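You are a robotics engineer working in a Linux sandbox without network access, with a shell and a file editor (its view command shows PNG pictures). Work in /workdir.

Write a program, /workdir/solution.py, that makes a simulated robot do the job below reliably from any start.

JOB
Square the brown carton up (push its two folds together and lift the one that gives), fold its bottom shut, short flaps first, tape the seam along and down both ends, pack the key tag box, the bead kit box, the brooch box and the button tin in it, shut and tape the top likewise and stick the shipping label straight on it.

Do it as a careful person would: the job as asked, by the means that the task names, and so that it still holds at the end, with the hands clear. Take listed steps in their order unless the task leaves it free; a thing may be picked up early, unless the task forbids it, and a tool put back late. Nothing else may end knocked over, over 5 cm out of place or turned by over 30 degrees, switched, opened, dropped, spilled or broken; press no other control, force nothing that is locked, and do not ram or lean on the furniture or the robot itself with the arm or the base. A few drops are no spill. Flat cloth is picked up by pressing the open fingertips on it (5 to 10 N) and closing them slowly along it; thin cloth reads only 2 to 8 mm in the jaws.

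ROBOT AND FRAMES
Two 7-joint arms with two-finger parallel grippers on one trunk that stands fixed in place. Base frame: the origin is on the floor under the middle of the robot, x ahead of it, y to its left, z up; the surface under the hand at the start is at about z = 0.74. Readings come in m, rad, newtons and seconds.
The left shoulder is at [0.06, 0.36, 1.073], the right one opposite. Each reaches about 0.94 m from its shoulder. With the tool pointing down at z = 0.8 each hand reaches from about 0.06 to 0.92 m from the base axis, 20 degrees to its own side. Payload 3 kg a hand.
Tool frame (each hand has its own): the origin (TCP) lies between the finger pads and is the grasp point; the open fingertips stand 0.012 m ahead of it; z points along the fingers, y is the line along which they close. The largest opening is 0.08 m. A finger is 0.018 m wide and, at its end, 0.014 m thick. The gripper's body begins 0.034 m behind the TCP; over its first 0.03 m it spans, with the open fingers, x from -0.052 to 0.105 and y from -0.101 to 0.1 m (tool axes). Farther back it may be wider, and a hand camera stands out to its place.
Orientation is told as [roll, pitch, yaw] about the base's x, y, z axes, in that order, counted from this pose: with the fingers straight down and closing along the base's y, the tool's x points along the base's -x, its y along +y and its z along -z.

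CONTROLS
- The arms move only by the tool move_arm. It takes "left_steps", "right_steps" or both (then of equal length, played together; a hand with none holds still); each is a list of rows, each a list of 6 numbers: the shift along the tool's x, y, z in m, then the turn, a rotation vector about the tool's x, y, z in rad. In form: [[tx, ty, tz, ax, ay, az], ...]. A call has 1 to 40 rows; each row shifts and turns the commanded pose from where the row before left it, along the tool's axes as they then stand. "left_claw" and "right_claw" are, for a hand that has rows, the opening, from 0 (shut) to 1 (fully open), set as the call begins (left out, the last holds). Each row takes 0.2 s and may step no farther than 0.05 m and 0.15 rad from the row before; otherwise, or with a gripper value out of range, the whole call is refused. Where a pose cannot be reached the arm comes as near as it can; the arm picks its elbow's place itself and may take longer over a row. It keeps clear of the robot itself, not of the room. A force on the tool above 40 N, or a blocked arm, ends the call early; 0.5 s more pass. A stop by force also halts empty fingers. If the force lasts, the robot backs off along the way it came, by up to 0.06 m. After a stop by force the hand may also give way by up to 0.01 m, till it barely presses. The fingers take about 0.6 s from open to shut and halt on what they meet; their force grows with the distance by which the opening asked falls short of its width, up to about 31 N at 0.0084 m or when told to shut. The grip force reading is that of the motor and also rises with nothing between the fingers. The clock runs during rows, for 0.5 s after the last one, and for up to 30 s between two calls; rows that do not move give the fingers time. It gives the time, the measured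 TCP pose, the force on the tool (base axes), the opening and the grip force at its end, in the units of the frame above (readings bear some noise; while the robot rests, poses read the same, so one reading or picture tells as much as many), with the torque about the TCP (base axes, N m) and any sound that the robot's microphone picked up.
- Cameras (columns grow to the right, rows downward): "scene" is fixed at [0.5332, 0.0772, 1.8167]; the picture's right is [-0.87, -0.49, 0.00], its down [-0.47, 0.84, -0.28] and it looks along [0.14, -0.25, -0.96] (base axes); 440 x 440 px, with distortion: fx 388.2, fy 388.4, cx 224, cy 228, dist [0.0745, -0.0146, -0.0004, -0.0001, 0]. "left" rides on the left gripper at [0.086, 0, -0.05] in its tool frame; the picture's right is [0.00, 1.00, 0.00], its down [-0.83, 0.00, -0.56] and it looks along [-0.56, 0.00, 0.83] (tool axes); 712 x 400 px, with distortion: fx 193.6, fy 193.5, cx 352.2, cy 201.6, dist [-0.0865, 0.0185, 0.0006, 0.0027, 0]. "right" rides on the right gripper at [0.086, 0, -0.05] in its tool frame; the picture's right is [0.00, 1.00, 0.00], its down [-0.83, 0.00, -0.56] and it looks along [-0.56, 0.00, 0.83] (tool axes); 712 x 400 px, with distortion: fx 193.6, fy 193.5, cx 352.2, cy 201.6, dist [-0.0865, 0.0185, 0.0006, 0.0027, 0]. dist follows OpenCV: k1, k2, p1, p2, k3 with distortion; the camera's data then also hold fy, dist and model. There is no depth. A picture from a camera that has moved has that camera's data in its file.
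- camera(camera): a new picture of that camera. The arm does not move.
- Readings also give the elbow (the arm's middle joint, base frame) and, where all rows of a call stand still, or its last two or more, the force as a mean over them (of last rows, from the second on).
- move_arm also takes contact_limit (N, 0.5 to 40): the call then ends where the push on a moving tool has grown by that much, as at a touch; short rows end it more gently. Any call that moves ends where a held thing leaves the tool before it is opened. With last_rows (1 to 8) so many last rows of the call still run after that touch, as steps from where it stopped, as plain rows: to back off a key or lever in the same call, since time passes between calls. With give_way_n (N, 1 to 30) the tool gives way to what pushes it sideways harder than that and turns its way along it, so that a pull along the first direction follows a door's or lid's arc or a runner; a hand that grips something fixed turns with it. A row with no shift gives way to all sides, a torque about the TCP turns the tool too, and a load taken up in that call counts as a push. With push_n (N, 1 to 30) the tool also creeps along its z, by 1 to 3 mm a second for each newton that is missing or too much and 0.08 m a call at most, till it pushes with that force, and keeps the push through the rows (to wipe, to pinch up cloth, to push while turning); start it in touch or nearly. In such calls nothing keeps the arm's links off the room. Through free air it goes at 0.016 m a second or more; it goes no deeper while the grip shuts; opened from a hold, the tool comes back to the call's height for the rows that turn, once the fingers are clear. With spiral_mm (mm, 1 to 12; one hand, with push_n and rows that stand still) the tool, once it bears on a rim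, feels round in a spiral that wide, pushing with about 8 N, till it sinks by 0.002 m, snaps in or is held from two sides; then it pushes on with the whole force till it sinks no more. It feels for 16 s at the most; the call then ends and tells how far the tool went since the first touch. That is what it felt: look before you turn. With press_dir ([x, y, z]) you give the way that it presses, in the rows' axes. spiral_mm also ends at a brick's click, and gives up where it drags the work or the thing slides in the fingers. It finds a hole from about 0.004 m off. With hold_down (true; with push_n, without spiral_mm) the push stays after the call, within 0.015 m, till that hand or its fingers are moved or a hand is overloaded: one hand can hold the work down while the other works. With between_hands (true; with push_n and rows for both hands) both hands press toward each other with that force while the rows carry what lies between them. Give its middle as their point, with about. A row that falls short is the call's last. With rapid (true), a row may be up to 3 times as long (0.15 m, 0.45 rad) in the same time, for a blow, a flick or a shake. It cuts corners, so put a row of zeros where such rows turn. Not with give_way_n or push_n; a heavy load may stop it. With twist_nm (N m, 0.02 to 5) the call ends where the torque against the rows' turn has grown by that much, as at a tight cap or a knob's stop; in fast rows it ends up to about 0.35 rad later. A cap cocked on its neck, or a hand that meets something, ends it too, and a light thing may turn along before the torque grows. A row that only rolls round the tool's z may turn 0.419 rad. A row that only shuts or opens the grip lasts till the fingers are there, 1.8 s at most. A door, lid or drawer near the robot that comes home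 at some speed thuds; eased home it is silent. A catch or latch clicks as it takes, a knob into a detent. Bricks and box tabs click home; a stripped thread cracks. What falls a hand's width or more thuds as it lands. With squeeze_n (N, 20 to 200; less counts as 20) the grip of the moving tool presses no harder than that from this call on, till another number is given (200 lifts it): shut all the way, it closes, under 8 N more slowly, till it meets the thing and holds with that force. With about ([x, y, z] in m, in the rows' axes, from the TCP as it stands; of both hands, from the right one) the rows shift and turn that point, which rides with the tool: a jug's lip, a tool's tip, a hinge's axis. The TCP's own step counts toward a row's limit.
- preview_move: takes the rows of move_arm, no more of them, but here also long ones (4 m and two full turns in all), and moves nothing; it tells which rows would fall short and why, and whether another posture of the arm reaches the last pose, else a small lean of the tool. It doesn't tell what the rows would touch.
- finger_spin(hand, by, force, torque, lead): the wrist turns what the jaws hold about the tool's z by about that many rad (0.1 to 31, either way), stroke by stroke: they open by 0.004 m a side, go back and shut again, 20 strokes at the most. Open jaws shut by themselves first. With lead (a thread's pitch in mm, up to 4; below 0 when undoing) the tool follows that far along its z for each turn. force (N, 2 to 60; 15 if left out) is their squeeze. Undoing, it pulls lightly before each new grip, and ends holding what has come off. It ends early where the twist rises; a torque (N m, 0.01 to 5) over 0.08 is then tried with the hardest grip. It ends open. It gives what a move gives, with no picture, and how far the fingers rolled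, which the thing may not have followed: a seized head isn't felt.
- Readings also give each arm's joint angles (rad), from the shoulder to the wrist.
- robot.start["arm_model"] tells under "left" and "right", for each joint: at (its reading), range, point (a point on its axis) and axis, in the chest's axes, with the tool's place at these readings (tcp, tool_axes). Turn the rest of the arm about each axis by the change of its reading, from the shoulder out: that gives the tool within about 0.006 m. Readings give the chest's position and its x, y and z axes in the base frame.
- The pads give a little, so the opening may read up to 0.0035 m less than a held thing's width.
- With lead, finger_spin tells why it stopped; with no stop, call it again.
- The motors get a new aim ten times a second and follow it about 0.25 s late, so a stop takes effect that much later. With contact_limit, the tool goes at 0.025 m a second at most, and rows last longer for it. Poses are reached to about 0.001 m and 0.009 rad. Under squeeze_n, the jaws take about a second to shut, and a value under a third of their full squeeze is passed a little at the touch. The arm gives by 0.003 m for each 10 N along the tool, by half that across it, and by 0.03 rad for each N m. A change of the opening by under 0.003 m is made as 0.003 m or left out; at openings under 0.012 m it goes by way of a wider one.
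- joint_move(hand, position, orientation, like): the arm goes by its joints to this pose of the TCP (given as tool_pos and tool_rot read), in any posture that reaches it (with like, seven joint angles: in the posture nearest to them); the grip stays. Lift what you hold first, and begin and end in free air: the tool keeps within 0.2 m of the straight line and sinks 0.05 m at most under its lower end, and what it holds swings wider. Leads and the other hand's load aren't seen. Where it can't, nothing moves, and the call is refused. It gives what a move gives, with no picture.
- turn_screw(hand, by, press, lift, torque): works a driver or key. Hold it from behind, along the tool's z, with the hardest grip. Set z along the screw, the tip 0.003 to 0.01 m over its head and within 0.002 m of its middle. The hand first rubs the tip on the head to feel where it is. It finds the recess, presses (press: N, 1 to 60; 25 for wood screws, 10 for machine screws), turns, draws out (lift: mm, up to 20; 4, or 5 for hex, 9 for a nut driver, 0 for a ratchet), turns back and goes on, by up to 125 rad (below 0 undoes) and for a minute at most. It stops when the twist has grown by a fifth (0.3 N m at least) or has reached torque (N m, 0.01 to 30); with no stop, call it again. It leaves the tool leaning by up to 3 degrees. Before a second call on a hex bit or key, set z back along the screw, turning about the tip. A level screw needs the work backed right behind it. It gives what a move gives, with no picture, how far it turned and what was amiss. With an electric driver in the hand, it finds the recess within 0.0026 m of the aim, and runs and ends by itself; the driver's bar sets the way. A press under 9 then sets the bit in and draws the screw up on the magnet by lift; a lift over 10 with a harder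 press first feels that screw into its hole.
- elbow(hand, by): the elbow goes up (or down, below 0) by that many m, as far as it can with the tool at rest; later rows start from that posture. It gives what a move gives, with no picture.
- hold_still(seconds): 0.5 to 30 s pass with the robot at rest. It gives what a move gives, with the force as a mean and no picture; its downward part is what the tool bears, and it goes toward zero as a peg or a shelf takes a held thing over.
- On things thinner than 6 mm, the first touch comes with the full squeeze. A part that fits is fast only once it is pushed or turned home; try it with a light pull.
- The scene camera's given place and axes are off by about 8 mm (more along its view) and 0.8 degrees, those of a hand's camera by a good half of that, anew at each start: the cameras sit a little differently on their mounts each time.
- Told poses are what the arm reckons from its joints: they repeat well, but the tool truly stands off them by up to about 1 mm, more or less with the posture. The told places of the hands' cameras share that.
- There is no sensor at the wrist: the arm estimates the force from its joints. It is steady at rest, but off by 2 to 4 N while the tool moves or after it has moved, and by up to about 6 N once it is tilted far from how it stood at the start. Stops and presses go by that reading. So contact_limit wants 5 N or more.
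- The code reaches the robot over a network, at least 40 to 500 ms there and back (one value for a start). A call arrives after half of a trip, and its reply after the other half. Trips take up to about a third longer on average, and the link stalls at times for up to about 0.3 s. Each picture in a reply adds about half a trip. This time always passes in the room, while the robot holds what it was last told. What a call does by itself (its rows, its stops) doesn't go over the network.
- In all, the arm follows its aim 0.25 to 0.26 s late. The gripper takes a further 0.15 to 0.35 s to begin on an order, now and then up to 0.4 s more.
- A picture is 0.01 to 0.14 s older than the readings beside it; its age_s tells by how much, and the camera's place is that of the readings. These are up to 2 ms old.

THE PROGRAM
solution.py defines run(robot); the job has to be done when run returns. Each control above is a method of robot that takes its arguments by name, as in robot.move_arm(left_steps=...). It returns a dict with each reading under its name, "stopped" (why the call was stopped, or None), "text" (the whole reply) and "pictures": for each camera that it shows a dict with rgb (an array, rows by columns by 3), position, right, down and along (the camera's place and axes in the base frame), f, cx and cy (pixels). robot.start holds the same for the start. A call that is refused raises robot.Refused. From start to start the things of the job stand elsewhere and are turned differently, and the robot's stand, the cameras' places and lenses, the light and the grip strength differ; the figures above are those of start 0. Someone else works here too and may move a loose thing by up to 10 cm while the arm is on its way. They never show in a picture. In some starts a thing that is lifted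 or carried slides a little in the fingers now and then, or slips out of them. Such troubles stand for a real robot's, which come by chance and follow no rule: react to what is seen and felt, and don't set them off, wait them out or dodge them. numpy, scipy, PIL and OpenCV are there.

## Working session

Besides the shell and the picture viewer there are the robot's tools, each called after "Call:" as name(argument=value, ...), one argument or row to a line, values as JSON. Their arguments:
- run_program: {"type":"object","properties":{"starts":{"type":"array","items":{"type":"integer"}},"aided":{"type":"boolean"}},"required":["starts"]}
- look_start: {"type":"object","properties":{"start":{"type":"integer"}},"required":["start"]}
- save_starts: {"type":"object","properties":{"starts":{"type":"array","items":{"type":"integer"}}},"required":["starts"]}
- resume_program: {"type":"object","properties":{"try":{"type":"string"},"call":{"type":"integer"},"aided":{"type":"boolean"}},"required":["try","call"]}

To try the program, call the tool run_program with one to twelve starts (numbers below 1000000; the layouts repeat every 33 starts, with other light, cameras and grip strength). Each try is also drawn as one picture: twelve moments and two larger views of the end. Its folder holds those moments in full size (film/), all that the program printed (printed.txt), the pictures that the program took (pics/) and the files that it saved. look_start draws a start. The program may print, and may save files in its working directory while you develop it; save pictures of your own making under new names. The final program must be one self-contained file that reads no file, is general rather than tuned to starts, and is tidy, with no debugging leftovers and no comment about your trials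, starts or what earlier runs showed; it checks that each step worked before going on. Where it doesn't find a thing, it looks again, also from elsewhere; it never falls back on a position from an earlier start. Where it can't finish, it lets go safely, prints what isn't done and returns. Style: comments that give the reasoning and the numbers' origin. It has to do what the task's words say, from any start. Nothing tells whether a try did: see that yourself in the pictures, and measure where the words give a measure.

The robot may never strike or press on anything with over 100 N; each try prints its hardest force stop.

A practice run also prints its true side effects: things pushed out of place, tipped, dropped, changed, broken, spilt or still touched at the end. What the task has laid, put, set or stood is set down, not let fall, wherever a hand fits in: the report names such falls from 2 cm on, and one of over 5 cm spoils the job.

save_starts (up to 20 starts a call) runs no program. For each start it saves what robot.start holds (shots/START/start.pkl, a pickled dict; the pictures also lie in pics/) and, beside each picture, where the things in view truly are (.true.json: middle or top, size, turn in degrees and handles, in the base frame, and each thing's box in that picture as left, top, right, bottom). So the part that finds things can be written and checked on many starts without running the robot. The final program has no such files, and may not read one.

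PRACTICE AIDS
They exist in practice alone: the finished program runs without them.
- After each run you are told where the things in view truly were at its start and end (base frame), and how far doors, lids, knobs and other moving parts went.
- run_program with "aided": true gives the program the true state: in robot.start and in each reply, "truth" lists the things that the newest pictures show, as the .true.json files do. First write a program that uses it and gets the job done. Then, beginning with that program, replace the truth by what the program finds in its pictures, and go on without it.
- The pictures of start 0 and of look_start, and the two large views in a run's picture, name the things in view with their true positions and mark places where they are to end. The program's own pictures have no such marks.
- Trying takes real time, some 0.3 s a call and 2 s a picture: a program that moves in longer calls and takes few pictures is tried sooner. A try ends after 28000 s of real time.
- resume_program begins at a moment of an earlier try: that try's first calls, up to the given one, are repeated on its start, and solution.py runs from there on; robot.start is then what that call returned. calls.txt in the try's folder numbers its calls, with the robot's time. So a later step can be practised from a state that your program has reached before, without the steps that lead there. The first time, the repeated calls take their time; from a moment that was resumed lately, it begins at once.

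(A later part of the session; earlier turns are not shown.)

View /workdir/tmp/a.png

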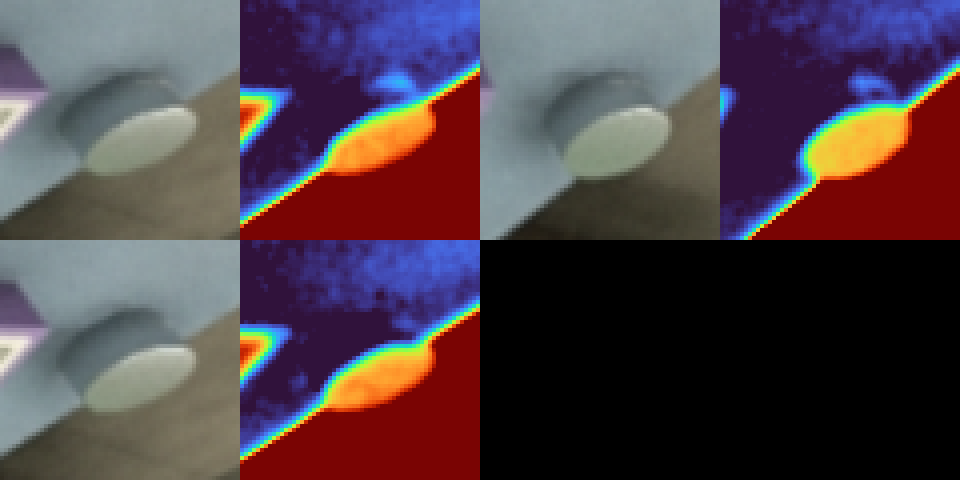

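Call:
run_program(
  starts=[20,21,23,25,26,29,30,31,32,28,4,13],
  aided=true,
)

```text
start 20: the program ran to its end; ended at 1690 s after 786 calls; force stops 0; side effects: none; picture: runs/130_start20/film.png
truly, at the start (base frame, m): brown carton middle [0.625, -0.125, 0.742], turned -90.0 degrees; key tag box middle [0.53, 0.239, 0.754], turned -70.0 degrees; brown carton inside top [0.58, -0.125, 0.818], turned -90.0 degrees; bead kit box middle [0.52, 0.145, 0.757], turned 5.0 degrees; brooch box middle [0.638, 0.029, 0.756], turned -48.0 degrees; button tin middle [0.477, 0.045, 0.754], turned -124.0 degrees; shipping label middle [0.76, 0.09, 0.815], turned -90.0 degrees; brown carton back bottom flap middle [0.536, -0.275, 0.751], turned to 0.0 degrees (shut 90.0, open 0.0); brown carton back wall middle [0.625, -0.275, 0.751], turned to 178.0 degrees (shut 90.0, open 0.0); brown carton front bottom flap middle [0.536, -0.125, 0.742], turned to 0.0 degrees (shut 90.0, open 0.0); brown carton left bottom flap middle [0.54, -0.09, 0.748], turned to 0.0 degrees (shut 90.0, open 0.0); brown carton left wall middle [0.625, -0.09, 0.748], turned to 2.0 degrees (shut 90.0, open 0.0); brown carton back top flap middle [0.714, -0.275, 0.751], turned to 0.0 degrees (shut 90.0, open 0.0); brown carton front top flap middle [0.714, -0.125, 0.742], turned to 0.0 degrees (shut 90.0, open 0.0); brown carton left top flap middle [0.71, -0.09, 0.748], turned to 0.0 degrees (shut 90.0, open 0.0); red tape gun middle [0.639, -0.506, 0.769], turned 10.0 degrees
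truly, at the end (base frame, m): brown carton middle [0.628, -0.078, 0.792], turned -38.0 degrees; shipping label middle [0.556, -0.162, 0.845], turned -129.0 degrees
truly, parts that move: brown carton back bottom flap turns from 90 (shut) to 0 (open) degrees: 0 at the start, -1.1 to 90.3 on the way, 90 at the end; brown carton back wall turns from 90 (shut) to 0 (open) degrees: 178 at the start, 45 to 178 on the way, 90.2 at the end; brown carton front bottom flap turns from 90 (shut) to 0 (open) degrees: 0 at the start, 0 to 90.3 on the way, 90 at the end; brown carton left bottom flap turns from 90 (shut) to 0 (open) degrees: 0 at the start, 0 to 147.1 on the way, 89.7 at the end; brown carton left wall turns from 90 (shut) to 0 (open) degrees: 2 at the start, 2 to 135 on the way, 89.8 at the end; brown carton back top flap turns from 90 (shut) to 0 (open) degrees: 0 at the start, -0.7 to 90.3 on the way, 90.2 at the end; brown carton front top flap turns from 90 (shut) to 0 (open) degrees: 0 at the start, -127 to 90.3 on the way, 90.2 at the end; brown carton left top flap turns from 90 (shut) to 0 (open) degrees: 0 at the start, -0.1 to 144.2 on the way, 89.9 at the end
Trouble in making room: the button tin is not in the hand

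start 21: the program ran to its end; ended at 395 s after 182 calls; force stops 0; side effects: none; picture: runs/130_start21/film.png
truly, at the start (base frame, m): brown carton middle [0.707, -0.031, 0.742], turned -102.0 degrees; key tag box middle [0.56, 0.02, 0.754], turned -102.0 degrees; brown carton inside top [0.663, -0.022, 0.818], turned -102.0 degrees; bead kit box middle [0.631, 0.213, 0.757], turned -175.0 degrees; brooch box middle [0.744, 0.255, 0.756], turned -164.0 degrees; button tin middle [0.744, 0.151, 0.754], turned -95.0 degrees; shipping label middle [0.875, 0.167, 0.815], turned -75.0 degrees; brown carton back bottom flap middle [0.589, -0.159, 0.751], turned to 0.0 degrees (shut 90.0, open 0.0); brown carton back wall middle [0.676, -0.178, 0.751], turned to 178.0 degrees (shut 90.0, open 0.0); brown carton front bottom flap middle [0.62, -0.013, 0.742], turned to 0.0 degrees (shut 90.0, open 0.0); brown carton left bottom flap middle [0.631, 0.021, 0.748], turned to 0.0 degrees (shut 90.0, open 0.0); brown carton back top flap middle [0.763, -0.196, 0.751], turned to 0.0 degrees (shut 90.0, open 0.0); brown carton left wall middle [0.714, 0.003, 0.748], turned to 2.0 degrees (shut 90.0, open 0.0); label feeder middle [0.9, 0.173, 0.777], turned -75.0 degrees; brown carton front top flap middle [0.794, -0.049, 0.742], turned to 0.0 degrees (shut 90.0, open 0.0); brown carton left top flap middle [0.797, -0.014, 0.748], turned to 0.0 degrees (shut 90.0, open 0.0)
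truly, at the end (base frame, m): brown carton middle [0.707, -0.031, 0.742], turned -102.0 degrees; key tag box middle [0.56, 0.02, 0.754], turned -102.0 degrees; brown carton inside top [0.663, -0.022, 0.818], turned -102.0 degrees; bead kit box middle [0.631, 0.213, 0.757], turned -175.0 degrees; brooch box middle [0.744, 0.255, 0.756], turned -164.0 degrees; button tin middle [0.681, 0.321, 0.754], turned -95.0 degrees; shipping label middle [0.875, 0.167, 0.815], turned -75.0 degrees
truly, parts that move: brown carton back bottom flap turns from 90 (shut) to 0 (open) degrees: 0 at the start, 0 to 0 on the way, 0 at the end; brown carton back wall turns from 90 (shut) to 0 (open) degrees: 178 at the start, 178 to 178 on the way, 178 at the end; brown carton front bottom flap turns from 90 (shut) to 0 (open) degrees: 0 at the start, 0 to 0 on the way, 0 at the end; brown carton left bottom flap turns from 90 (shut) to 0 (open) degrees: 0 at the start, 0 to 0 on the way, 0 at the end; brown carton back top flap turns from 90 (shut) to 0 (open) degrees: 0 at the start, 0 to 0 on the way, 0 at the end; brown carton left wall turns from 90 (shut) to 0 (open) degrees: 2 at the start, 2 to 2 on the way, 2 at the end; brown carton front top flap turns from 90 (shut) to 0 (open) degrees: 0 at the start, 0 to 0 on the way, 0 at the end; brown carton left top flap turns from 90 (shut) to 0 (open) degrees: 0 at the start, 0 to 0 on the way, 0 at the end
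Trouble in making room: the key tag box is not to be seen
Trouble in making room: the key tag box is not to be seen
GAVE UP making room Trouble('the key tag box is not to be seen')

start 23: the program ran to its end; ended at 359 s after 186 calls; force stops 0; side effects: none; picture: runs/130_start23/film.png
truly, at the start (base frame, m): brown carton middle [0.61, -0.097, 0.742], turned -107.0 degrees; key tag box middle [0.517, 0.303, 0.754], turned 15.0 degrees; brown carton inside top [0.567, -0.083, 0.818], turned -107.0 degrees; bead kit box middle [0.518, 0.179, 0.757], turned -78.0 degrees; brooch box middle [0.663, 0.306, 0.756], turned 27.0 degrees; button tin middle [0.591, 0.084, 0.754], turned -167.0 degrees; shipping label middle [0.687, 0.12, 0.815], turned -74.0 degrees; brown carton back bottom flap middle [0.481, -0.214, 0.751], turned to 0.0 degrees (shut 90.0, open 0.0); brown carton front bottom flap middle [0.525, -0.07, 0.742], turned to 0.0 degrees (shut 90.0, open 0.0); brown carton back wall middle [0.566, -0.24, 0.751], turned to 178.0 degrees (shut 90.0, open 0.0); brown carton left bottom flap middle [0.539, -0.038, 0.748], turned to 0.0 degrees (shut 90.0, open 0.0); brown carton left wall middle [0.62, -0.063, 0.748], turned to 2.0 degrees (shut 90.0, open 0.0); brown carton back top flap middle [0.651, -0.266, 0.751], turned to 0.0 degrees (shut 90.0, open 0.0); brown carton front top flap middle [0.695, -0.123, 0.742], turned to 0.0 degrees (shut 90.0, open 0.0); brown carton left top flap middle [0.701, -0.088, 0.748], turned to 0.0 degrees (shut 90.0, open 0.0); label feeder middle [0.712, 0.127, 0.777], turned -74.0 degrees
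truly, at the end (base frame, m): brown carton middle [0.536, -0.093, 0.742], turned -86.0 degrees; key tag box middle [0.517, 0.303, 0.754], turned 15.0 degrees; brown carton inside top [0.492, -0.096, 0.818], turned -86.0 degrees; bead kit box middle [0.524, 0.2, 0.757], turned 0.0 degrees; brooch box middle [0.663, 0.306, 0.756], turned 27.0 degrees; button tin middle [0.596, 0.38, 0.754], turned -170.0 degrees; shipping label middle [0.687, 0.12, 0.815], turned -74.0 degrees; brown carton back bottom flap middle [0.459, -0.246, 0.775], turned to 0.1 degrees (shut 90.0, open 0.0); brown carton left bottom flap middle [0.449, -0.063, 0.761], turned to -0.8 degrees (shut 90.0, open 0.0); brown carton right bottom flap middle [0.465, -0.283, 0.757], turned to 0.6 degrees (shut 90.0, open 0.0); brown carton back wall middle [0.547, -0.24, 0.775], turned to 168.8 degrees (shut 90.0, open 0.0); brown carton left wall middle [0.533, -0.056, 0.76], turned to 11.2 degrees (shut 90.0, open 0.0); brown carton right wall middle [0.55, -0.277, 0.756], turned to 11.2 degrees (shut 90.0, open 0.0); brown carton front bottom flap middle [0.448, -0.1, 0.742], turned to 0.9 degrees (shut 90.0, open 0.0); brown carton left top flap middle [0.618, -0.05, 0.76], turned to -0.5 degrees (shut 90.0, open 0.0); brown carton back top flap middle [0.636, -0.233, 0.775], turned to 0.0 degrees (shut 90.0, open 0.0)
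truly, parts that move: brown carton back bottom flap turns from 90 (shut) to 0 (open) degrees: 0 at the start, 0 to 0.1 on the way, 0.1 at the end; brown carton front bottom flap turns from 90 (shut) to 0 (open) degrees: 0 at the start, 0 to 0.9 on the way, 0.9 at the end; brown carton back wall turns from 90 (shut) to 0 (open) degrees: 178 at the start, 132.8 to 178 on the way, 168.8 at the end; brown carton left bottom flap turns from 90 (shut) to 0 (open) degrees: 0 at the start, -0.8 to 0.3 on the way, -0.8 at the end; brown carton left wall turns from 90 (shut) to 0 (open) degrees: 2 at the start, 2 to 47.2 on the way, 11.2 at the end; brown carton back top flap turns from 90 (shut) to 0 (open) degrees: 0 at the start, 0 to 0.3 on the way, 0 at the end; brown carton front top flap turns from 90 (shut) to 0 (open) degrees: 0 at the start, 0 to 0.9 on the way, 0.9 at the end; brown carton left top flap turns from 90 (shut) to 0 (open) degrees: 0 at the start, -0.5 to 0 on the way, -0.5 at the end
Trouble in squaring the carton up: the carton has not sprung open
Trouble in squaring the carton up: the flat carton does not stay in place
GAVE UP squaring the carton up Trouble('the flat carton does not stay in place')

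start 25: the program ran to its end; ended at 1853 s after 780 calls; force stops 0; side effects: none; picture: runs/130_start25/film.png
truly, at the start (base frame, m): brown carton middle [0.725, -0.225, 0.742], turned -90.0 degrees; key tag box middle [0.656, -0.02, 0.754], turned -90.0 degrees; brown carton inside top [0.68, -0.225, 0.818], turned -90.0 degrees; bead kit box middle [0.612, 0.111, 0.757], turned 145.0 degrees; brooch box middle [0.717, 0.073, 0.756], turned 101.0 degrees; button tin middle [0.737, -0.034, 0.754], turned 102.0 degrees; shipping label middle [0.86, -0.01, 0.815], turned -90.0 degrees; brown carton back bottom flap middle [0.636, -0.375, 0.751], turned to 0.0 degrees (shut 90.0, open 0.0); brown carton front bottom flap middle [0.636, -0.225, 0.742], turned to 0.0 degrees (shut 90.0, open 0.0); brown carton left bottom flap middle [0.64, -0.19, 0.748], turned to 0.0 degrees (shut 90.0, open 0.0); brown carton back wall middle [0.725, -0.375, 0.751], turned to 178.0 degrees (shut 90.0, open 0.0); brown carton left wall middle [0.725, -0.19, 0.748], turned to 2.0 degrees (shut 90.0, open 0.0); brown carton back top flap middle [0.814, -0.375, 0.751], turned to 0.0 degrees (shut 90.0, open 0.0); brown carton front top flap middle [0.814, -0.225, 0.742], turned to 0.0 degrees (shut 90.0, open 0.0); brown carton left top flap middle [0.81, -0.19, 0.748], turned to 0.0 degrees (shut 90.0, open 0.0)
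truly, at the end (base frame, m): brown carton middle [0.668, -0.118, 0.792], turned -39.0 degrees; shipping label middle [0.595, -0.202, 0.845], turned -129.0 degrees
truly, parts that move: brown carton back bottom flap turns from 90 (shut) to 0 (open) degrees: 0 at the start, -0.7 to 90.3 on the way, 90 at the end; brown carton front bottom flap turns from 90 (shut) to 0 (open) degrees: 0 at the start, 0 to 90.3 on the way, 90 at the end; brown carton left bottom flap turns from 90 (shut) to 0 (open) degrees: 0 at the start, 0 to 146.7 on the way, 89.7 at the end; brown carton back wall turns from 90 (shut) to 0 (open) degrees: 178 at the start, 45 to 178 on the way, 90.4 at the end; brown carton left wall turns from 90 (shut) to 0 (open) degrees: 2 at the start, 2 to 135 on the way, 89.6 at the end; brown carton back top flap turns from 90 (shut) to 0 (open) degrees: 0 at the start, -0.7 to 90.3 on the way, 90.2 at the end; brown carton front top flap turns from 90 (shut) to 0 (open) degrees: 0 at the start, -126.7 to 90.3 on the way, 90.1 at the end; brown carton left top flap turns from 90 (shut) to 0 (open) degrees: 0 at the start, -0.4 to 145.7 on the way, 89.9 at the end
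Trouble in packing: the bead kit box is not in the hand

start 26: the program ran to its end; ended at 1702 s after 799 calls; force stops 0; side effects: none; picture: runs/130_start26/film.png
truly, at the start (base frame, m): brown carton middle [0.638, -0.25, 0.742], turned -100.0 degrees; key tag box middle [0.595, 0.03, 0.754], turned -42.0 degrees; brown carton inside top [0.594, -0.242, 0.818], turned -100.0 degrees; bead kit box middle [0.587, 0.153, 0.757], turned -98.0 degrees; brooch box middle [0.695, 0.173, 0.756], turned -61.0 degrees; button tin middle [0.73, -0.003, 0.754], turned -63.0 degrees; shipping label middle [0.845, -0.038, 0.815], turned -98.0 degrees; brown carton back bottom flap middle [0.524, -0.381, 0.751], turned to 0.0 degrees (shut 90.0, open 0.0); brown carton back wall middle [0.611, -0.397, 0.751], turned to 178.0 degrees (shut 90.0, open 0.0); brown carton front bottom flap middle [0.551, -0.234, 0.742], turned to 0.0 degrees (shut 90.0, open 0.0); brown carton left bottom flap middle [0.561, -0.2, 0.748], turned to 0.0 degrees (shut 90.0, open 0.0); brown carton back top flap middle [0.698, -0.413, 0.751], turned to 0.0 degrees (shut 90.0, open 0.0); brown carton left wall middle [0.645, -0.215, 0.748], turned to 2.0 degrees (shut 90.0, open 0.0); label feeder middle [0.871, -0.042, 0.777], turned -98.0 degrees; brown carton front top flap middle [0.726, -0.266, 0.742], turned to 0.0 degrees (shut 90.0, open 0.0); brown carton left top flap middle [0.728, -0.231, 0.748], turned to 0.0 degrees (shut 90.0, open 0.0)
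truly, at the end (base frame, m): brown carton middle [0.627, -0.095, 0.793], turned -39.0 degrees; shipping label middle [0.558, -0.183, 0.845], turned -129.0 degrees
truly, parts that move: brown carton back bottom flap turns from 90 (shut) to 0 (open) degrees: 0 at the start, -0.9 to 90.3 on the way, 90 at the end; brown carton back wall turns from 90 (shut) to 0 (open) degrees: 178 at the start, 45 to 178 on the way, 90.3 at the end; brown carton front bottom flap turns from 90 (shut) to 0 (open) degrees: 0 at the start, 0 to 90.3 on the way, 90 at the end; brown carton left bottom flap turns from 90 (shut) to 0 (open) degrees: 0 at the start, 0 to 148.3 on the way, 89.7 at the end; brown carton back top flap turns from 90 (shut) to 0 (open) degrees: 0 at the start, -0.9 to 90.3 on the way, 90.2 at the end; brown carton left wall turns from 90 (shut) to 0 (open) degrees: 2 at the start, 2 to 135 on the way, 89.7 at the end; brown carton front top flap turns from 90 (shut) to 0 (open) degrees: 0 at the start, -126.1 to 90.3 on the way, 90.2 at the end; brown carton left top flap turns from 90 (shut) to 0 (open) degrees: 0 at the start, 0 to 145.9 on the way, 89.9 at the end
Trouble in taping the top: what was held has left the hand

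start 29: the program ran to its end; ended at 1720 s after 757 calls; force stops 0; side effects: none; picture: runs/130_start29/film.png
truly, at the start (base frame, m): brown carton middle [0.569, -0.147, 0.742], turned -78.0 degrees; key tag box middle [0.553, 0.052, 0.754], turned 79.0 degrees; brown carton inside top [0.525, -0.156, 0.818], turned -78.0 degrees; bead kit box middle [0.555, 0.177, 0.757], turned 98.0 degrees; brooch box middle [0.638, 0.228, 0.756], turned 52.0 degrees; button tin middle [0.639, 0.074, 0.754], turned 69.0 degrees; shipping label middle [0.767, 0.078, 0.815], turned -96.0 degrees; brown carton back bottom flap middle [0.512, -0.312, 0.751], turned to 0.0 degrees (shut 90.0, open 0.0); brown carton back wall middle [0.599, -0.294, 0.751], turned to 178.0 degrees (shut 90.0, open 0.0); brown carton front bottom flap middle [0.482, -0.165, 0.742], turned to 0.0 degrees (shut 90.0, open 0.0); brown carton left bottom flap middle [0.478, -0.13, 0.748], turned to 0.0 degrees (shut 90.0, open 0.0); brown carton left wall middle [0.561, -0.113, 0.748], turned to 2.0 degrees (shut 90.0, open 0.0); label feeder middle [0.793, 0.076, 0.777], turned -96.0 degrees; brown carton back top flap middle [0.686, -0.276, 0.751], turned to 0.0 degrees (shut 90.0, open 0.0); brown carton left top flap middle [0.645, -0.096, 0.748], turned to 0.0 degrees (shut 90.0, open 0.0); brown carton front top flap middle [0.656, -0.129, 0.742], turned to 0.0 degrees (shut 90.0, open 0.0)
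truly, at the end (base frame, m): brown carton middle [0.629, -0.074, 0.792], turned -40.0 degrees; shipping label middle [0.557, -0.16, 0.845], turned -129.0 degrees
truly, parts that move: brown carton back bottom flap turns from 90 (shut) to 0 (open) degrees: 0 at the start, -1.4 to 90.3 on the way, 90 at the end; brown carton back wall turns from 90 (shut) to 0 (open) degrees: 178 at the start, 45 to 178 on the way, 91.5 at the end; brown carton front bottom flap turns from 90 (shut) to 0 (open) degrees: 0 at the start, 0 to 90.3 on the way, 90 at the end; brown carton left bottom flap turns from 90 (shut) to 0 (open) degrees: 0 at the start, 0 to 148.2 on the way, 89.7 at the end; brown carton left wall turns from 90 (shut) to 0 (open) degrees: 2 at the start, 2 to 135 on the way, 88.5 at the end; brown carton back top flap turns from 90 (shut) to 0 (open) degrees: 0 at the start, -1.4 to 90.3 on the way, 90.2 at the end; brown carton left top flap turns from 90 (shut) to 0 (open) degrees: 0 at the start, 0 to 147.9 on the way, 89.9 at the end; brown carton front top flap turns from 90 (shut) to 0 (open) degrees: 0 at the start, -126.3 to 90.3 on the way, 90.2 at the end
Trouble in taping the bottom: the left arm finds no way

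start 30: the program ran to its end; ended at 195 s after 102 calls; force stops 3, the hardest at 50 N; side effects: order label is still touched; picture: runs/130_start30/film.png
truly, at the start (base frame, m): brown carton middle [0.741, -0.207, 0.742], turned -92.0 degrees; key tag box middle [0.555, 0.058, 0.754], turned -12.0 degrees; brown carton inside top [0.696, -0.206, 0.818], turned -92.0 degrees; bead kit box middle [0.488, 0.217, 0.757], turned 62.0 degrees; brooch box middle [0.672, 0.095, 0.756], turned -162.0 degrees; button tin middle [0.511, -0.102, 0.754], turned -38.0 degrees; shipping label middle [0.802, 0.032, 0.815], turned -115.0 degrees; label feeder middle [0.826, 0.021, 0.777], turned -115.0 degrees; brown carton front bottom flap middle [0.652, -0.205, 0.742], turned to 0.0 degrees (shut 90.0, open 0.0); brown carton left bottom flap middle [0.657, -0.17, 0.748], turned to 0.0 degrees (shut 90.0, open 0.0); brown carton back bottom flap middle [0.647, -0.354, 0.751], turned to 0.0 degrees (shut 90.0, open 0.0); brown carton left wall middle [0.742, -0.172, 0.748], turned to 2.0 degrees (shut 90.0, open 0.0); brown carton back wall middle [0.736, -0.357, 0.751], turned to 178.0 degrees (shut 90.0, open 0.0)
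truly, at the end (base frame, m): brown carton middle [0.741, -0.207, 0.742], turned -92.0 degrees; key tag box middle [0.696, 0.22, 0.754], turned 0.0 degrees; brown carton inside top [0.696, -0.206, 0.818], turned -92.0 degrees; bead kit box middle [0.488, 0.217, 0.757], turned 62.0 degrees; brooch box middle [0.711, 0.028, 0.756], turned -163.0 degrees; button tin middle [0.592, 0.24, 0.754], turned -39.0 degrees; shipping label middle [0.803, 0.032, 0.815], turned -115.0 degrees; label feeder middle [0.826, 0.021, 0.777], turned -115.0 degrees; brown carton left wall middle [0.742, -0.172, 0.748], turned to 2.0 degrees (shut 90.0, open 0.0); brown carton left bottom flap middle [0.657, -0.17, 0.748], turned to 0.0 degrees (shut 90.0, open 0.0); brown carton left top flap middle [0.827, -0.174, 0.748], turned to 0.0 degrees (shut 90.0, open 0.0); brown carton front bottom flap middle [0.652, -0.205, 0.742], turned to 0.0 degrees (shut 90.0, open 0.0); brown carton front top flap middle [0.829, -0.21, 0.742], turned to 0.0 degrees (shut 90.0, open 0.0); brown carton back wall middle [0.736, -0.357, 0.751], turned to 178.0 degrees (shut 90.0, open 0.0); brown carton back bottom flap middle [0.647, -0.354, 0.751], turned to 0.0 degrees (shut 90.0, open 0.0); leaflet middle [1.062, -0.187, 0.873], turned -80.0 degrees
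truly, parts that move: brown carton front bottom flap turns from 90 (shut) to 0 (open) degrees: 0 at the start, 0 to 0 on the way, 0 at the end; brown carton left bottom flap turns from 90 (shut) to 0 (open) degrees: 0 at the start, 0 to 0 on the way, 0 at the end; brown carton back bottom flap turns from 90 (shut) to 0 (open) degrees: 0 at the start, 0 to 0 on the way, 0 at the end; brown carton left wall turns from 90 (shut) to 0 (open) degrees: 2 at the start, 2 to 2 on the way, 2 at the end; brown carton back wall turns from 90 (shut) to 0 (open) degrees: 178 at the start, 178 to 178 on the way, 178 at the end; brown carton right bottom flap turns from 90 (shut) to 0 (open) degrees: -0 at the start, -0 to -0 on the way, -0 at the end; brown carton back top flap turns from 90 (shut) to 0 (open) degrees: 0 at the start, 0 to 0 on the way, 0 at the end; brown carton front top flap turns from 90 (shut) to 0 (open) degrees: 0 at the start, 0 to 0 on the way, 0 at the end
Trouble in making room: the brooch box is not in the hand
Trouble in making room: stopped in row 3 (left hand): the force on the tool passed its limit at 40 N (the read
Trouble in making room: stopped in row 3 (left hand): the force on the tool passed its limit at 50 N (the read
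GAVE UP making room Trouble('stopped in row 3 (left hand): the force on the tool passed its limit at 48 N (the readings

start 31: the program ran to its end; ended at 1727 s after 816 calls; force stops 1, the hardest at 40 N; side effects: none; picture: runs/130_start31/film.png
truly, at the start (base frame, m): brown carton middle [0.633, -0.201, 0.742], turned -91.0 degrees; key tag box middle [0.527, 0.025, 0.754], turned 155.0 degrees; brown carton inside top [0.588, -0.2, 0.818], turned -91.0 degrees; bead kit box middle [0.646, -0.035, 0.757], turned -170.0 degrees; brooch box middle [0.589, 0.158, 0.756], turned 76.0 degrees; button tin middle [0.512, 0.135, 0.754], turned -170.0 degrees; shipping label middle [0.772, 0.032, 0.815], turned -118.0 degrees; brown carton back wall middle [0.63, -0.35, 0.751], turned to 178.0 degrees (shut 90.0, open 0.0); brown carton back bottom flap middle [0.542, -0.349, 0.751], turned to 0.0 degrees (shut 90.0, open 0.0); brown carton left wall middle [0.634, -0.166, 0.748], turned to 2.0 degrees (shut 90.0, open 0.0); brown carton back top flap middle [0.719, -0.352, 0.751], turned to 0.0 degrees (shut 90.0, open 0.0); brown carton front bottom flap middle [0.544, -0.199, 0.742], turned to 0.0 degrees (shut 90.0, open 0.0); brown carton left bottom flap middle [0.549, -0.164, 0.748], turned to 0.0 degrees (shut 90.0, open 0.0); brown carton front top flap middle [0.722, -0.202, 0.742], turned to 0.0 degrees (shut 90.0, open 0.0); brown carton left top flap middle [0.718, -0.167, 0.748], turned to 0.0 degrees (shut 90.0, open 0.0); label feeder middle [0.795, 0.02, 0.777], turned -118.0 degrees
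truly, at the end (base frame, m): brown carton middle [0.625, -0.079, 0.792], turned -38.0 degrees; shipping label middle [0.461, 0.252, 0.74], turned -155.0 degrees
truly, parts that move: brown carton back wall turns from 90 (shut) to 0 (open) degrees: 178 at the start, 45 to 178 on the way, 90.1 at the end; brown carton back bottom flap turns from 90 (shut) to 0 (open) degrees: 0 at the start, -1.5 to 90.3 on the way, 90 at the end; brown carton left wall turns from 90 (shut) to 0 (open) degrees: 2 at the start, 2 to 135 on the way, 89.9 at the end; brown carton back top flap turns from 90 (shut) to 0 (open) degrees: 0 at the start, -1.2 to 90.3 on the way, 90.3 at the end; brown carton front bottom flap turns from 90 (shut) to 0 (open) degrees: 0 at the start, 0 to 90.3 on the way, 90 at the end; brown carton left bottom flap turns from 90 (shut) to 0 (open) degrees: 0 at the start, 0 to 148.4 on the way, 89.7 at the end; brown carton front top flap turns from 90 (shut) to 0 (open) degrees: 0 at the start, -127 to 90.4 on the way, 90.2 at the end; brown carton left top flap turns from 90 (shut) to 0 (open) degrees: 0 at the start, 0 to 146.3 on the way, 90 at the end
Trouble in making room: the button tin is not in the hand
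Trouble in squaring the carton up: stopped in row 9 (left hand): the force on the tool passed its limit at 40 
Trouble in labelling: the label does not lie straight on the box
Trouble in labelling: the label does not lie straight on the box
GAVE UP labelling Trouble('the label does not lie straight on the box')

start 32: the program ran to its end; ended at 1757 s after 754 calls; force stops 1, the hardest at 40 N; side effects: none; picture: runs/130_start32/film.png
truly, at the start (base frame, m): brown carton middle [0.594, -0.15, 0.742], turned -72.0 degrees; key tag box middle [0.519, 0.068, 0.754], turned 71.0 degrees; brown carton inside top [0.551, -0.163, 0.818], turned -72.0 degrees; bead kit box middle [0.493, 0.175, 0.757], turned 166.0 degrees; brooch box middle [0.615, 0.236, 0.756], turned 108.0 degrees; button tin middle [0.652, 0.079, 0.754], turned -118.0 degrees; shipping label middle [0.768, 0.139, 0.815], turned -75.0 degrees; brown carton back wall middle [0.639, -0.293, 0.751], turned to 178.0 degrees (shut 90.0, open 0.0); brown carton back top flap middle [0.724, -0.266, 0.751], turned to 0.0 degrees (shut 90.0, open 0.0); brown carton back bottom flap middle [0.554, -0.319, 0.751], turned to 0.0 degrees (shut 90.0, open 0.0); brown carton left wall middle [0.583, -0.116, 0.748], turned to 2.0 degrees (shut 90.0, open 0.0); brown carton front top flap middle [0.679, -0.123, 0.742], turned to 0.0 degrees (shut 90.0, open 0.0); brown carton left top flap middle [0.664, -0.091, 0.748], turned to 0.0 degrees (shut 90.0, open 0.0); brown carton front bottom flap middle [0.509, -0.177, 0.742], turned to 0.0 degrees (shut 90.0, open 0.0); brown carton left bottom flap middle [0.502, -0.142, 0.748], turned to 0.0 degrees (shut 90.0, open 0.0); label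 feeder middle [0.793, 0.146, 0.777], turned -75.0 degrees
truly, at the end (base frame, m): brown carton middle [0.63, -0.076, 0.792], turned -40.0 degrees; shipping label middle [0.553, -0.157, 0.845], turned -129.0 degrees
truly, parts that move: brown carton back wall turns from 90 (shut) to 0 (open) degrees: 178 at the start, 45 to 178 on the way, 91.3 at the end; brown carton back top flap turns from 90 (shut) to 0 (open) degrees: 0 at the start, -0.7 to 90.3 on the way, 90.2 at the end; brown carton back bottom flap turns from 90 (shut) to 0 (open) degrees: 0 at the start, -1.2 to 90.3 on the way, 90 at the end; brown carton left wall turns from 90 (shut) to 0 (open) degrees: 2 at the start, 2 to 135 on the way, 88.7 at the end; brown carton front top flap turns from 90 (shut) to 0 (open) degrees: 0 at the start, -126.1 to 90.3 on the way, 90.2 at the end; brown carton left top flap turns from 90 (shut) to 0 (open) degrees: 0 at the start, 0 to 145.5 on the way, 89.9 at the end; brown carton front bottom flap turns from 90 (shut) to 0 (open) degrees: 0 at the start, 0 to 90.3 on the way, 90 at the end; brown carton left bottom flap turns from 90 (shut) to 0 (open) degrees: 0 at the start, 0 to 148.8 on the way, 89.7 at the end

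start 28: the program ran to its end; ended at 149 s after 74 calls; force stops 0; side effects: none; picture: runs/130_start28/film.png
truly, at the start (base frame, m): brown carton middle [0.755, -0.244, 0.742], turned -84.0 degrees; key tag box middle [0.609, -0.012, 0.754], turned 138.0 degrees; brown carton inside top [0.711, -0.248, 0.818], turned -84.0 degrees; bead kit box middle [0.638, 0.109, 0.757], turned -98.0 degrees; brooch box middle [0.73, 0.141, 0.756], turned -125.0 degrees; button tin middle [0.732, -0.053, 0.754], turned -153.0 degrees; shipping label middle [0.855, 0.085, 0.815], turned -119.0 degrees; brown carton back bottom flap middle [0.682, -0.402, 0.751], turned to 0.0 degrees (shut 90.0, open 0.0); brown carton front bottom flap middle [0.667, -0.253, 0.742], turned to 0.0 degrees (shut 90.0, open 0.0); brown carton left bottom flap middle [0.667, -0.217, 0.748], turned to 0.0 degrees (shut 90.0, open 0.0); label feeder middle [0.878, 0.072, 0.777], turned -119.0 degrees; brown carton back wall middle [0.771, -0.393, 0.751], turned to 178.0 degrees (shut 90.0, open 0.0); brown carton left wall middle [0.752, -0.209, 0.748], turned to 2.0 degrees (shut 90.0, open 0.0); brown carton back top flap middle [0.859, -0.384, 0.751], turned to 0.0 degrees (shut 90.0, open 0.0)
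truly, at the end (base frame, m): brown carton middle [0.755, -0.244, 0.742], turned -84.0 degrees; key tag box middle [0.586, 0.219, 0.754], turned 180.0 degrees; brown carton inside top [0.711, -0.248, 0.818], turned -84.0 degrees; bead kit box middle [0.638, 0.109, 0.757], turned -98.0 degrees; brooch box middle [0.744, 0.2, 0.756], turned -90.0 degrees; button tin middle [0.807, -0.06, 0.754], turned -152.0 degrees; shipping label middle [0.855, 0.085, 0.815], turned -119.0 degrees; label feeder middle [0.878, 0.072, 0.777], turned -119.0 degrees; brown carton left top flap middle [0.836, -0.2, 0.748], turned to 0.0 degrees (shut 90.0, open 0.0); brown carton left wall middle [0.752, -0.209, 0.748], turned to 2.0 degrees (shut 90.0, open 0.0); brown carton front top flap middle [0.844, -0.235, 0.742], turned to 0.0 degrees (shut 90.0, open 0.0); brown carton left bottom flap middle [0.667, -0.217, 0.748], turned to 0.0 degrees (shut 90.0, open 0.0); brown carton front bottom flap middle [0.667, -0.253, 0.742], turned to 0.0 degrees (shut 90.0, open 0.0)
truly, parts that move: brown carton back bottom flap turns from 90 (shut) to 0 (open) degrees: 0 at the start, 0 to 0 on the way, 0 at the end; brown carton front bottom flap turns from 90 (shut) to 0 (open) degrees: 0 at the start, 0 to 0 on the way, 0 at the end; brown carton left bottom flap turns from 90 (shut) to 0 (open) degrees: 0 at the start, 0 to 0 on the way, 0 at the end; brown carton back wall turns from 90 (shut) to 0 (open) degrees: 178 at the start, 178 to 178 on the way, 178 at the end; brown carton left wall turns from 90 (shut) to 0 (open) degrees: 2 at the start, 2 to 2 on the way, 2 at the end; brown carton back top flap turns from 90 (shut) to 0 (open) degrees: 0 at the start, 0 to 0 on the way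, 0 at the end; brown carton right bottom flap turns from 90 (shut) to 0 (open) degrees: -0 at the start, -0 to -0 on the way, -0 at the end; brown carton front top flap turns from 90 (shut) to 0 (open) degrees: 0 at the start, 0 to 0 on the way, 0 at the end
Trouble in making room: the button tin is out of reach
Trouble in making room: the button tin is out of reach
GAVE UP making room Trouble('the button tin is out of reach')

start 4: the program ran to its end; ended at 1788 s after 862 calls; force stops 0; side effects: none; picture: runs/130_start4/film.png
truly, at the start (base frame, m): brown carton middle [0.578, -0.154, 0.742], turned -99.0 degrees; key tag box middle [0.502, 0.026, 0.754], turned -16.0 degrees; brown carton inside top [0.533, -0.147, 0.818], turned -99.0 degrees; bead kit box middle [0.46, 0.125, 0.757], turned -90.0 degrees; brooch box middle [0.652, 0.025, 0.756], turned 80.0 degrees; button tin middle [0.568, 0.123, 0.754], turned 123.0 degrees; shipping label middle [0.746, 0.017, 0.815], turned -105.0 degrees; brown carton back wall middle [0.554, -0.302, 0.751], turned to 178.0 degrees (shut 90.0, open 0.0); brown carton back top flap middle [0.642, -0.316, 0.751], turned to 0.0 degrees (shut 90.0, open 0.0); brown carton back bottom flap middle [0.467, -0.288, 0.751], turned to 0.0 degrees (shut 90.0, open 0.0); brown carton front top flap middle [0.665, -0.168, 0.742], turned to 0.0 degrees (shut 90.0, open 0.0); brown carton left wall middle [0.583, -0.119, 0.748], turned to 2.0 degrees (shut 90.0, open 0.0); brown carton front bottom flap middle [0.49, -0.14, 0.742], turned to 0.0 degrees (shut 90.0, open 0.0); brown carton left top flap middle [0.667, -0.132, 0.748], turned to 0.0 degrees (shut 90.0, open 0.0); label feeder middle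 [0.771, 0.01, 0.777], turned -105.0 degrees; red tape gun middle [0.596, -0.574, 0.769], turned 10.0 degrees
truly, at the end (base frame, m): brown carton middle [0.627, -0.08, 0.792], turned -39.0 degrees; shipping label middle [0.557, -0.162, 0.845], turned -129.0 degrees
truly, parts that move: brown carton back wall turns from 90 (shut) to 0 (open) degrees: 178 at the start, 45 to 178 on the way, 90.2 at the end; brown carton back top flap turns from 90 (shut) to 0 (open) degrees: 0 at the start, -1.1 to 90.3 on the way, 90.2 at the end; brown carton back bottom flap turns from 90 (shut) to 0 (open) degrees: 0 at the start, -0.9 to 90.3 on the way, 90 at the end; brown carton front top flap turns from 90 (shut) to 0 (open) degrees: 0 at the start, -127.1 to 90.3 on the way, 90.2 at the end; brown carton left wall turns from 90 (shut) to 0 (open) degrees: 2 at the start, 2 to 135 on the way, 89.8 at the end; brown carton front bottom flap turns from 90 (shut) to 0 (open) degrees: 0 at the start, -0.2 to 90.3 on the way, 90 at the end; brown carton left top flap turns from 90 (shut) to 0 (open) degrees: 0 at the start, 0 to 144.2 on the way, 89.9 at the end; brown carton left bottom flap turns from 90 (shut) to 0 (open) degrees: 0 at the start, 0 to 148.6 on the way, 89.7 at the end
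Trouble in packing: what was held has left the hand
Trouble in packing: what was held has left the hand

start 13: the program ran to its end; ended at 2243 s after 904 calls; force stops 1, the hardest at 40 N; side effects: none; picture: runs/130_start13/film.png
truly, at the start (base frame, m): brown carton middle [0.625, -0.175, 0.742], turned -90.0 degrees; key tag box middle [0.713, 0.14, 0.754], turned -6.0 degrees; brown carton inside top [0.58, -0.175, 0.818], turned -90.0 degrees; bead kit box middle [0.518, -0.006, 0.757], turned 67.0 degrees; brooch box middle [0.457, 0.146, 0.756], turned 78.0 degrees; button tin middle [0.597, 0.182, 0.754], turned 148.0 degrees; shipping label middle [0.76, 0.04, 0.815], turned -90.0 degrees; brown carton back wall middle [0.625, -0.325, 0.751], turned to 178.0 degrees (shut 90.0, open 0.0); brown carton back top flap middle [0.714, -0.325, 0.751], turned to 0.0 degrees (shut 90.0, open 0.0); brown carton back bottom flap middle [0.536, -0.325, 0.751], turned to 0.0 degrees (shut 90.0, open 0.0); brown carton right wall middle [0.625, -0.36, 0.744], turned to 2.0 degrees (shut 90.0, open 0.0); brown carton left wall middle [0.625, -0.14, 0.748], turned to 2.0 degrees (shut 90.0, open 0.0); brown carton front top flap middle [0.714, -0.175, 0.742], turned to 0.0 degrees (shut 90.0, open 0.0); brown carton front bottom flap middle [0.536, -0.175, 0.742], turned to 0.0 degrees (shut 90.0, open 0.0); brown carton left top flap middle [0.71, -0.14, 0.748], turned to 0.0 degrees (shut 90.0, open 0.0); brown carton right bottom flap middle [0.54, -0.36, 0.744], turned to -0.0 degrees (shut 90.0, open 0.0)
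truly, at the end (base frame, m): brown carton middle [0.626, -0.096, 0.792], turned -39.0 degrees; shipping label middle [0.554, -0.183, 0.845], turned -129.0 degrees
truly, parts that move: brown carton back wall turns from 90 (shut) to 0 (open) degrees: 178 at the start, 45 to 178 on the way, 90.7 at the end; brown carton back top flap turns from 90 (shut) to 0 (open) degrees: 0 at the start, -0.9 to 90.3 on the way, 90.2 at the end; brown carton back bottom flap turns from 90 (shut) to 0 (open) degrees: 0 at the start, 0 to 90.3 on the way, 90 at the end; brown carton right wall turns from 90 (shut) to 0 (open) degrees: 2 at the start, 2 to 135 on the way, 89.3 at the end; brown carton left wall turns from 90 (shut) to 0 (open) degrees: 2 at the start, 2 to 135 on the way, 89.3 at the end; brown carton front top flap turns from 90 (shut) to 0 (open) degrees: 0 at the start, -126 to 90.3 on the way, 90.2 at the end; brown carton front bottom flap turns from 90 (shut) to 0 (open) degrees: 0 at the start, -0.1 to 90.3 on the way, 90 at the end; brown carton left top flap turns from 90 (shut) to 0 (open) degrees: 0 at the start, -0.4 to 148.3 on the way, 89.9 at the end
Trouble in taping the bottom: what was held has left the hand
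Trouble in packing: what was held has left the hand
Trouble in taping the top: what was held has left the hand
```

```bash
cd /workdir; cp solution.py old/sol_130.py; S='s/ q\[[^]]*\]//g'; echo == 21; grep -E "SEE|FAIL|STEP" runs/130_start21/log.txt | head -30| cut -c1-170; echo == 23;  sed -n '/^STEP 2/,$p' runs/130_start23/log.txt | sed "$S" | head -48 | cut -c1-200
```

```text
== 21
STEP 0 looking at the table call 0 t0 site [0.62 -0.11]
  SEE#19 flat at [0.69 -0.105 -101.801] e -1.8 -0.2 0.2 s0.83
  SEE#19 good bead kit box at [0.631 0.212 4.431] e -0.3 -0.5 -0.6 s0.62
  SEE#19 good brooch box at [0.745 0.254 -74.669] e 0.9 -0.7 -0.7 s0.70
  SEE#19 good key tag box at [0.559 0.02 78.582] e -1.1 0.1 0.6 s0.45
  SEE#19 good button tin at [0.742 0.15 -90.336] e -1.6 -1.2 0.0 s1.00
  SEE#19 gun at [0.842 -0.467 11.923] s0.59
  SEE#19 label at [0.873 0.165 15.04] e -1.9 -1.5 0.0 s0.73
STEP 1 making room call 19 t32 site [0.62 -0.11]
  SEE#24 good button tin at [0.743 0.15 -88.416] e -1.1 -1.0 0.0 s1.00
  SEE#36 good key tag box at None NONE s0.50
  SEE#40 good key tag box at [0.56 0.019 -101.996] e 0.4 -0.7 0.0 s0.61
  SEE#44 good key tag box at None NONE s0.49
  SEE#48 good key tag box at None NONE s0.58
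  SEE#51 good key tag box at None NONE s0.54
  SEE#55 good key tag box at None NONE s0.48
FAILED making room Trouble('the key tag box is not to be seen') seek:1174 < approach:1198 < pick:1402 < put_aside:1447 < make_room:1313
  SEE#68 fallen key tag box [0.681 0.491 0.793] x [0.64 -0.7 0.3] z [0.27 0.58 0.77] s0.78 true ([0.56, 0.02, 0.754], -102.0, 0)
  SEE#77 fallen key tag box [0.56 0.068 0.757] x [0.03 -0.88 -0.48] z [-0.01 -0.48 0.88] s0.53 true ([0.56, 0.02, 0.754], -102.0, 0)
  SEE#88 fallen key tag box [0.687 0.525 0.783] x [0.98 0.17 -0.08] z [0.12 -0.22 0.97] s0.47 true ([0.56, 0.02, 0.754], -102.0, 0)
  SEE#97 fallen key tag box [0.559 0.075 0.76] x [0.03 -0.89 -0.46] z [-0.02 -0.46 0.89] s0.47 true ([0.56, 0.02, 0.754], -102.0, 0)
  SEE#108 fallen key tag box [0.707 0.556 0.769] x [0.99 -0.13 0.07] z [-0.12 -0.36 0.92] s0.62 true ([0.56, 0.02, 0.754], -102.0, 0)
  SEE#118 fallen key tag box [0.56 0.08 0.763] x [0.01 -0.9 -0.44] z [-0.01 -0.44 0.9] s0.53 true ([0.56, 0.02, 0.754], -102.0, 0)
FAILED making room Trouble('the key tag box is not to be seen') locate:1186 < settle:1467 < make_room:1302 < watched:2157
  SEE#133 fallen key tag box [0.678 0.492 0.792] x [0.54 -0.77 0.33] z [0.31 0.55 0.78] s0.75 true ([0.56, 0.02, 0.754], -102.0, 0)
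  SEE#142 fallen key tag box [0.56 0.062 0.752] x [-0.04 0.91 0.41] z [-0.07 -0.41 0.91] s0.48 true ([0.56, 0.02, 0.754], -102.0, 0)
  SEE#153 fallen key tag box [0.683 0.519 0.785] x [0.98 0.19 -0.07] z [0.11 -0.16 0.98] s0.51 true ([0.56, 0.02, 0.754], -102.0, 0)
  SEE#162 fallen key tag box [0.558 0.078 0.762] x [0.05 -0.89 -0.46] z [0 -0.46 0.89] s0.53 true ([0.56, 0.02, 0.754], -102.0, 0)
  SEE#172 fallen key tag box [0.676 0.541 0.775] x [0.64 0.52 -0.57] z [0.18 0.62 0.76] s0.64 true ([0.56, 0.02, 0.754], -102.0, 0)
  SEE#181 fallen key tag box [0.558 0.073 0.76] x [0.04 -0.89 -0.45] z [0.04 -0.45 0.89] s0.56 true ([0.56, 0.02, 0.754], -102.0, 0)
== 23
STEP 2 squaring the carton up call 59 t131 site [0.54 -0.15]
#60 t134  R [0.435 -0.3 1.101] F[-0.7 0.5 0.4] w0.0798 
#61 t135 joint_move R [0.549 -0.354 1.1] F[0.3 0.3 0.2] w0.0798 
#62 t137  L [0.435 -0 1.099] F[-0.6 -0.2 -0.1] w0.0798 
#63 t141 joint_move L [0.536 0.059 1.1] F[-0.1 -1 -1.1] w0.0798 
#64 t143  L [0.535 0.059 0.853] F[0.6 -0.1 0.9] w0.0798 R [0.549 -0.354 0.852] F[-0.6 1.2 1.1] w0.0798 
  SEE#66 flat at [0.543 -0.147 -88.314] e 0.3 0.7 0.7 s0.61
#67 t147  L [0.537 0.059 0.756] F[0.5 0 0.2] w0.0398 R [0.549 -0.354 0.756] F[-0.4 0 1.4] w0.0398 
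#68 t148  L [0.537 0.059 0.752] F[-1.8 1 3.1] w0.0396 R [0.548 -0.354 0.752] F[-0.7 -0.9 2.3] w0.0398 
#69 t151  L [0.539 0.046 0.752] F[0.1 14.4 4.8] w0.0398 R [0.549 -0.342 0.752] F[0.1 -14.5 3.3] w0.0398 
#70 t153  L [0.538 0.044 0.789] F[-1.1 15.4 -1.1] w0.0398 R [0.549 -0.342 0.752] F[1 -14.1 2.3] w0.0398 
#71 t157  L [0.54 0.043 0.789] F[-0.6 32.3 3.3] w0.0398 R [0.549 -0.341 0.752] F[0.4 -31.1 4.3] w0.0398 
#72 t161  L [0.537 0.041 0.753] F[-0.9 14 4.7] w0.0398 R [0.548 -0.336 0.808] F[-0.3 -9.9 2.4] w0.0398 
#73 t164  L [0.538 0.033 0.752] F[-1 3.7 3] w0.0396 R [0.548 -0.326 0.845] F[-1.9 -1.3 1.1] w0.0398 >> stopped in row 8 (left hand): the force on the tool changed by as much as was asked; the commande
FAILED squaring the carton up Trouble('the carton has not sprung open') square_up:1543 < watched:2157
  TRUTH#74  btf=0 bw=144 ftf=0 lbf=0 ltf=-0 lw=36 rbf=-0 rtf=0 rw=36 carton [0.539, -0.087, 0.745] yaw -88.0 tilt 1
#75 t166  L [0.538 0.034 0.752] F[0.1 1.9 -0.2] w0.0536 
#76 t168  L [0.538 0.034 0.841] F[0.3 3.6 -2] w0.0536 
#77 t170  R [0.548 -0.326 0.845] F[-1.2 -1.8 0.5] w0.0536 
#78 t172  R [0.547 -0.321 0.935] F[-0.1 -1.2 0.8] w0.0538 
#79 t174  R [0.55 -0.348 1.101] F[-1.3 0.1 0.4] w0.0538 
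#80 t177  L [0.535 0.06 1.099] F[-0.1 -0.4 -0.2] w0.0536 
#81 t179  L [0.535 0.059 0.852] F[-0.4 0.1 -0.3] w0.0796 R [0.55 -0.353 0.853] F[-1.1 0.1 1.6] w0.0798 
  SEE#83 flat at None NONE s0.20
#84 t183  R [0.437 -0.293 1.1] F[-1 0.1 1.8] w0.0798 
#85 t186  L [0.535 0.06 1.099] F[0.2 0.4 -0.3] w0.0796 
#86 t189 joint_move L [0.438 0.002 1.1] F[-0.6 -0.5 -0.9] w0.0796 
#87 t190  L [0.437 0.002 1.034] F[-0.9 -1.1 0.8] w0.0796 R [0.437 -0.294 1.035] F[-1.3 0.7 0.3] w0.0798 
  SEE#89 flat at [0.548 -0.164 -86.946] e 7.2 4.1 -0.9 s0.29
#90 t193  R [0.438 -0.293 1.1] F[-1.5 1 0.1] w0.0798 
#91 t195 joint_move R [0.559 -0.37 1.1] F[-0.1 0.9 0.8] w0.0798 
#92 t196  L [0.438 0.003 1.1] F[-0.1 -0.2 -0.7] w0.0796 
#93 t199 joint_move L [0.538 0.043 1.1] F[0.8 1.2 0] w0.0796 
#94 t202  L [0.538 0.043 0.853] F[0.7 -0.6 0.5] w0.0796 R [0.559 -0.37 0.852] F[-2.7 -0.2 1.1] w0.0798 
  SEE#96 flat at None NONE s0.20
#97 t206  L [0.538 0.043 1.1] F[0 -0.2 -0.2] w0.0796 
#98 t208 joint_move L [0.444 -0.014 1.1] F[0.3 -0.3 -1.5] w0.0796 
#99 t212  R [0.443 -0.315 1.1] F[-0.7 0.2 -0.6] w0.0798 
#100 t213  L [0.443 -0.014 1.034] F[0 0.3 0.2] w0.0796 R [0.443 -0.314 1.034] F[-0.3 0.2 0] w0.0798 
  SEE#102 flat at [0.547 -0.168 -85.946] e 5.8 0.0 0.1 s0.31
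#103 t215  L [0.443 -0.013 1.1] F[0.1 -0.6 -0.8] w0.0796 
#104 t218 joint_move L [0.532 0.039 1.1] F[0.4 0.5 -0.3] w0.0796 
#105 t220  R [0.444 -0.315 1.099] F[0.5 0.8 -0.4] w0.0798 
#106 t223 joint_move R [0.562 -0.374 1.1] F[0.2 1.2 1] w0.0798 
#107 t225  L [0.532 0.038 0.852] F[0.3 0 0.1] w0.0796 R [0.561 -0.374 0.852] F[0.3 0.2 1.2] w0.0798 
  SEE#109 flat at None NONE s0.12
#110 t229  L [0.533 0.039 1.1] F[0.8 0.5 -1.3] w0.0796 
#111 t231 joint_move L [0.443 -0.018 1.1] F[-0.2 -1.1 -0.2] w0.0796 
```

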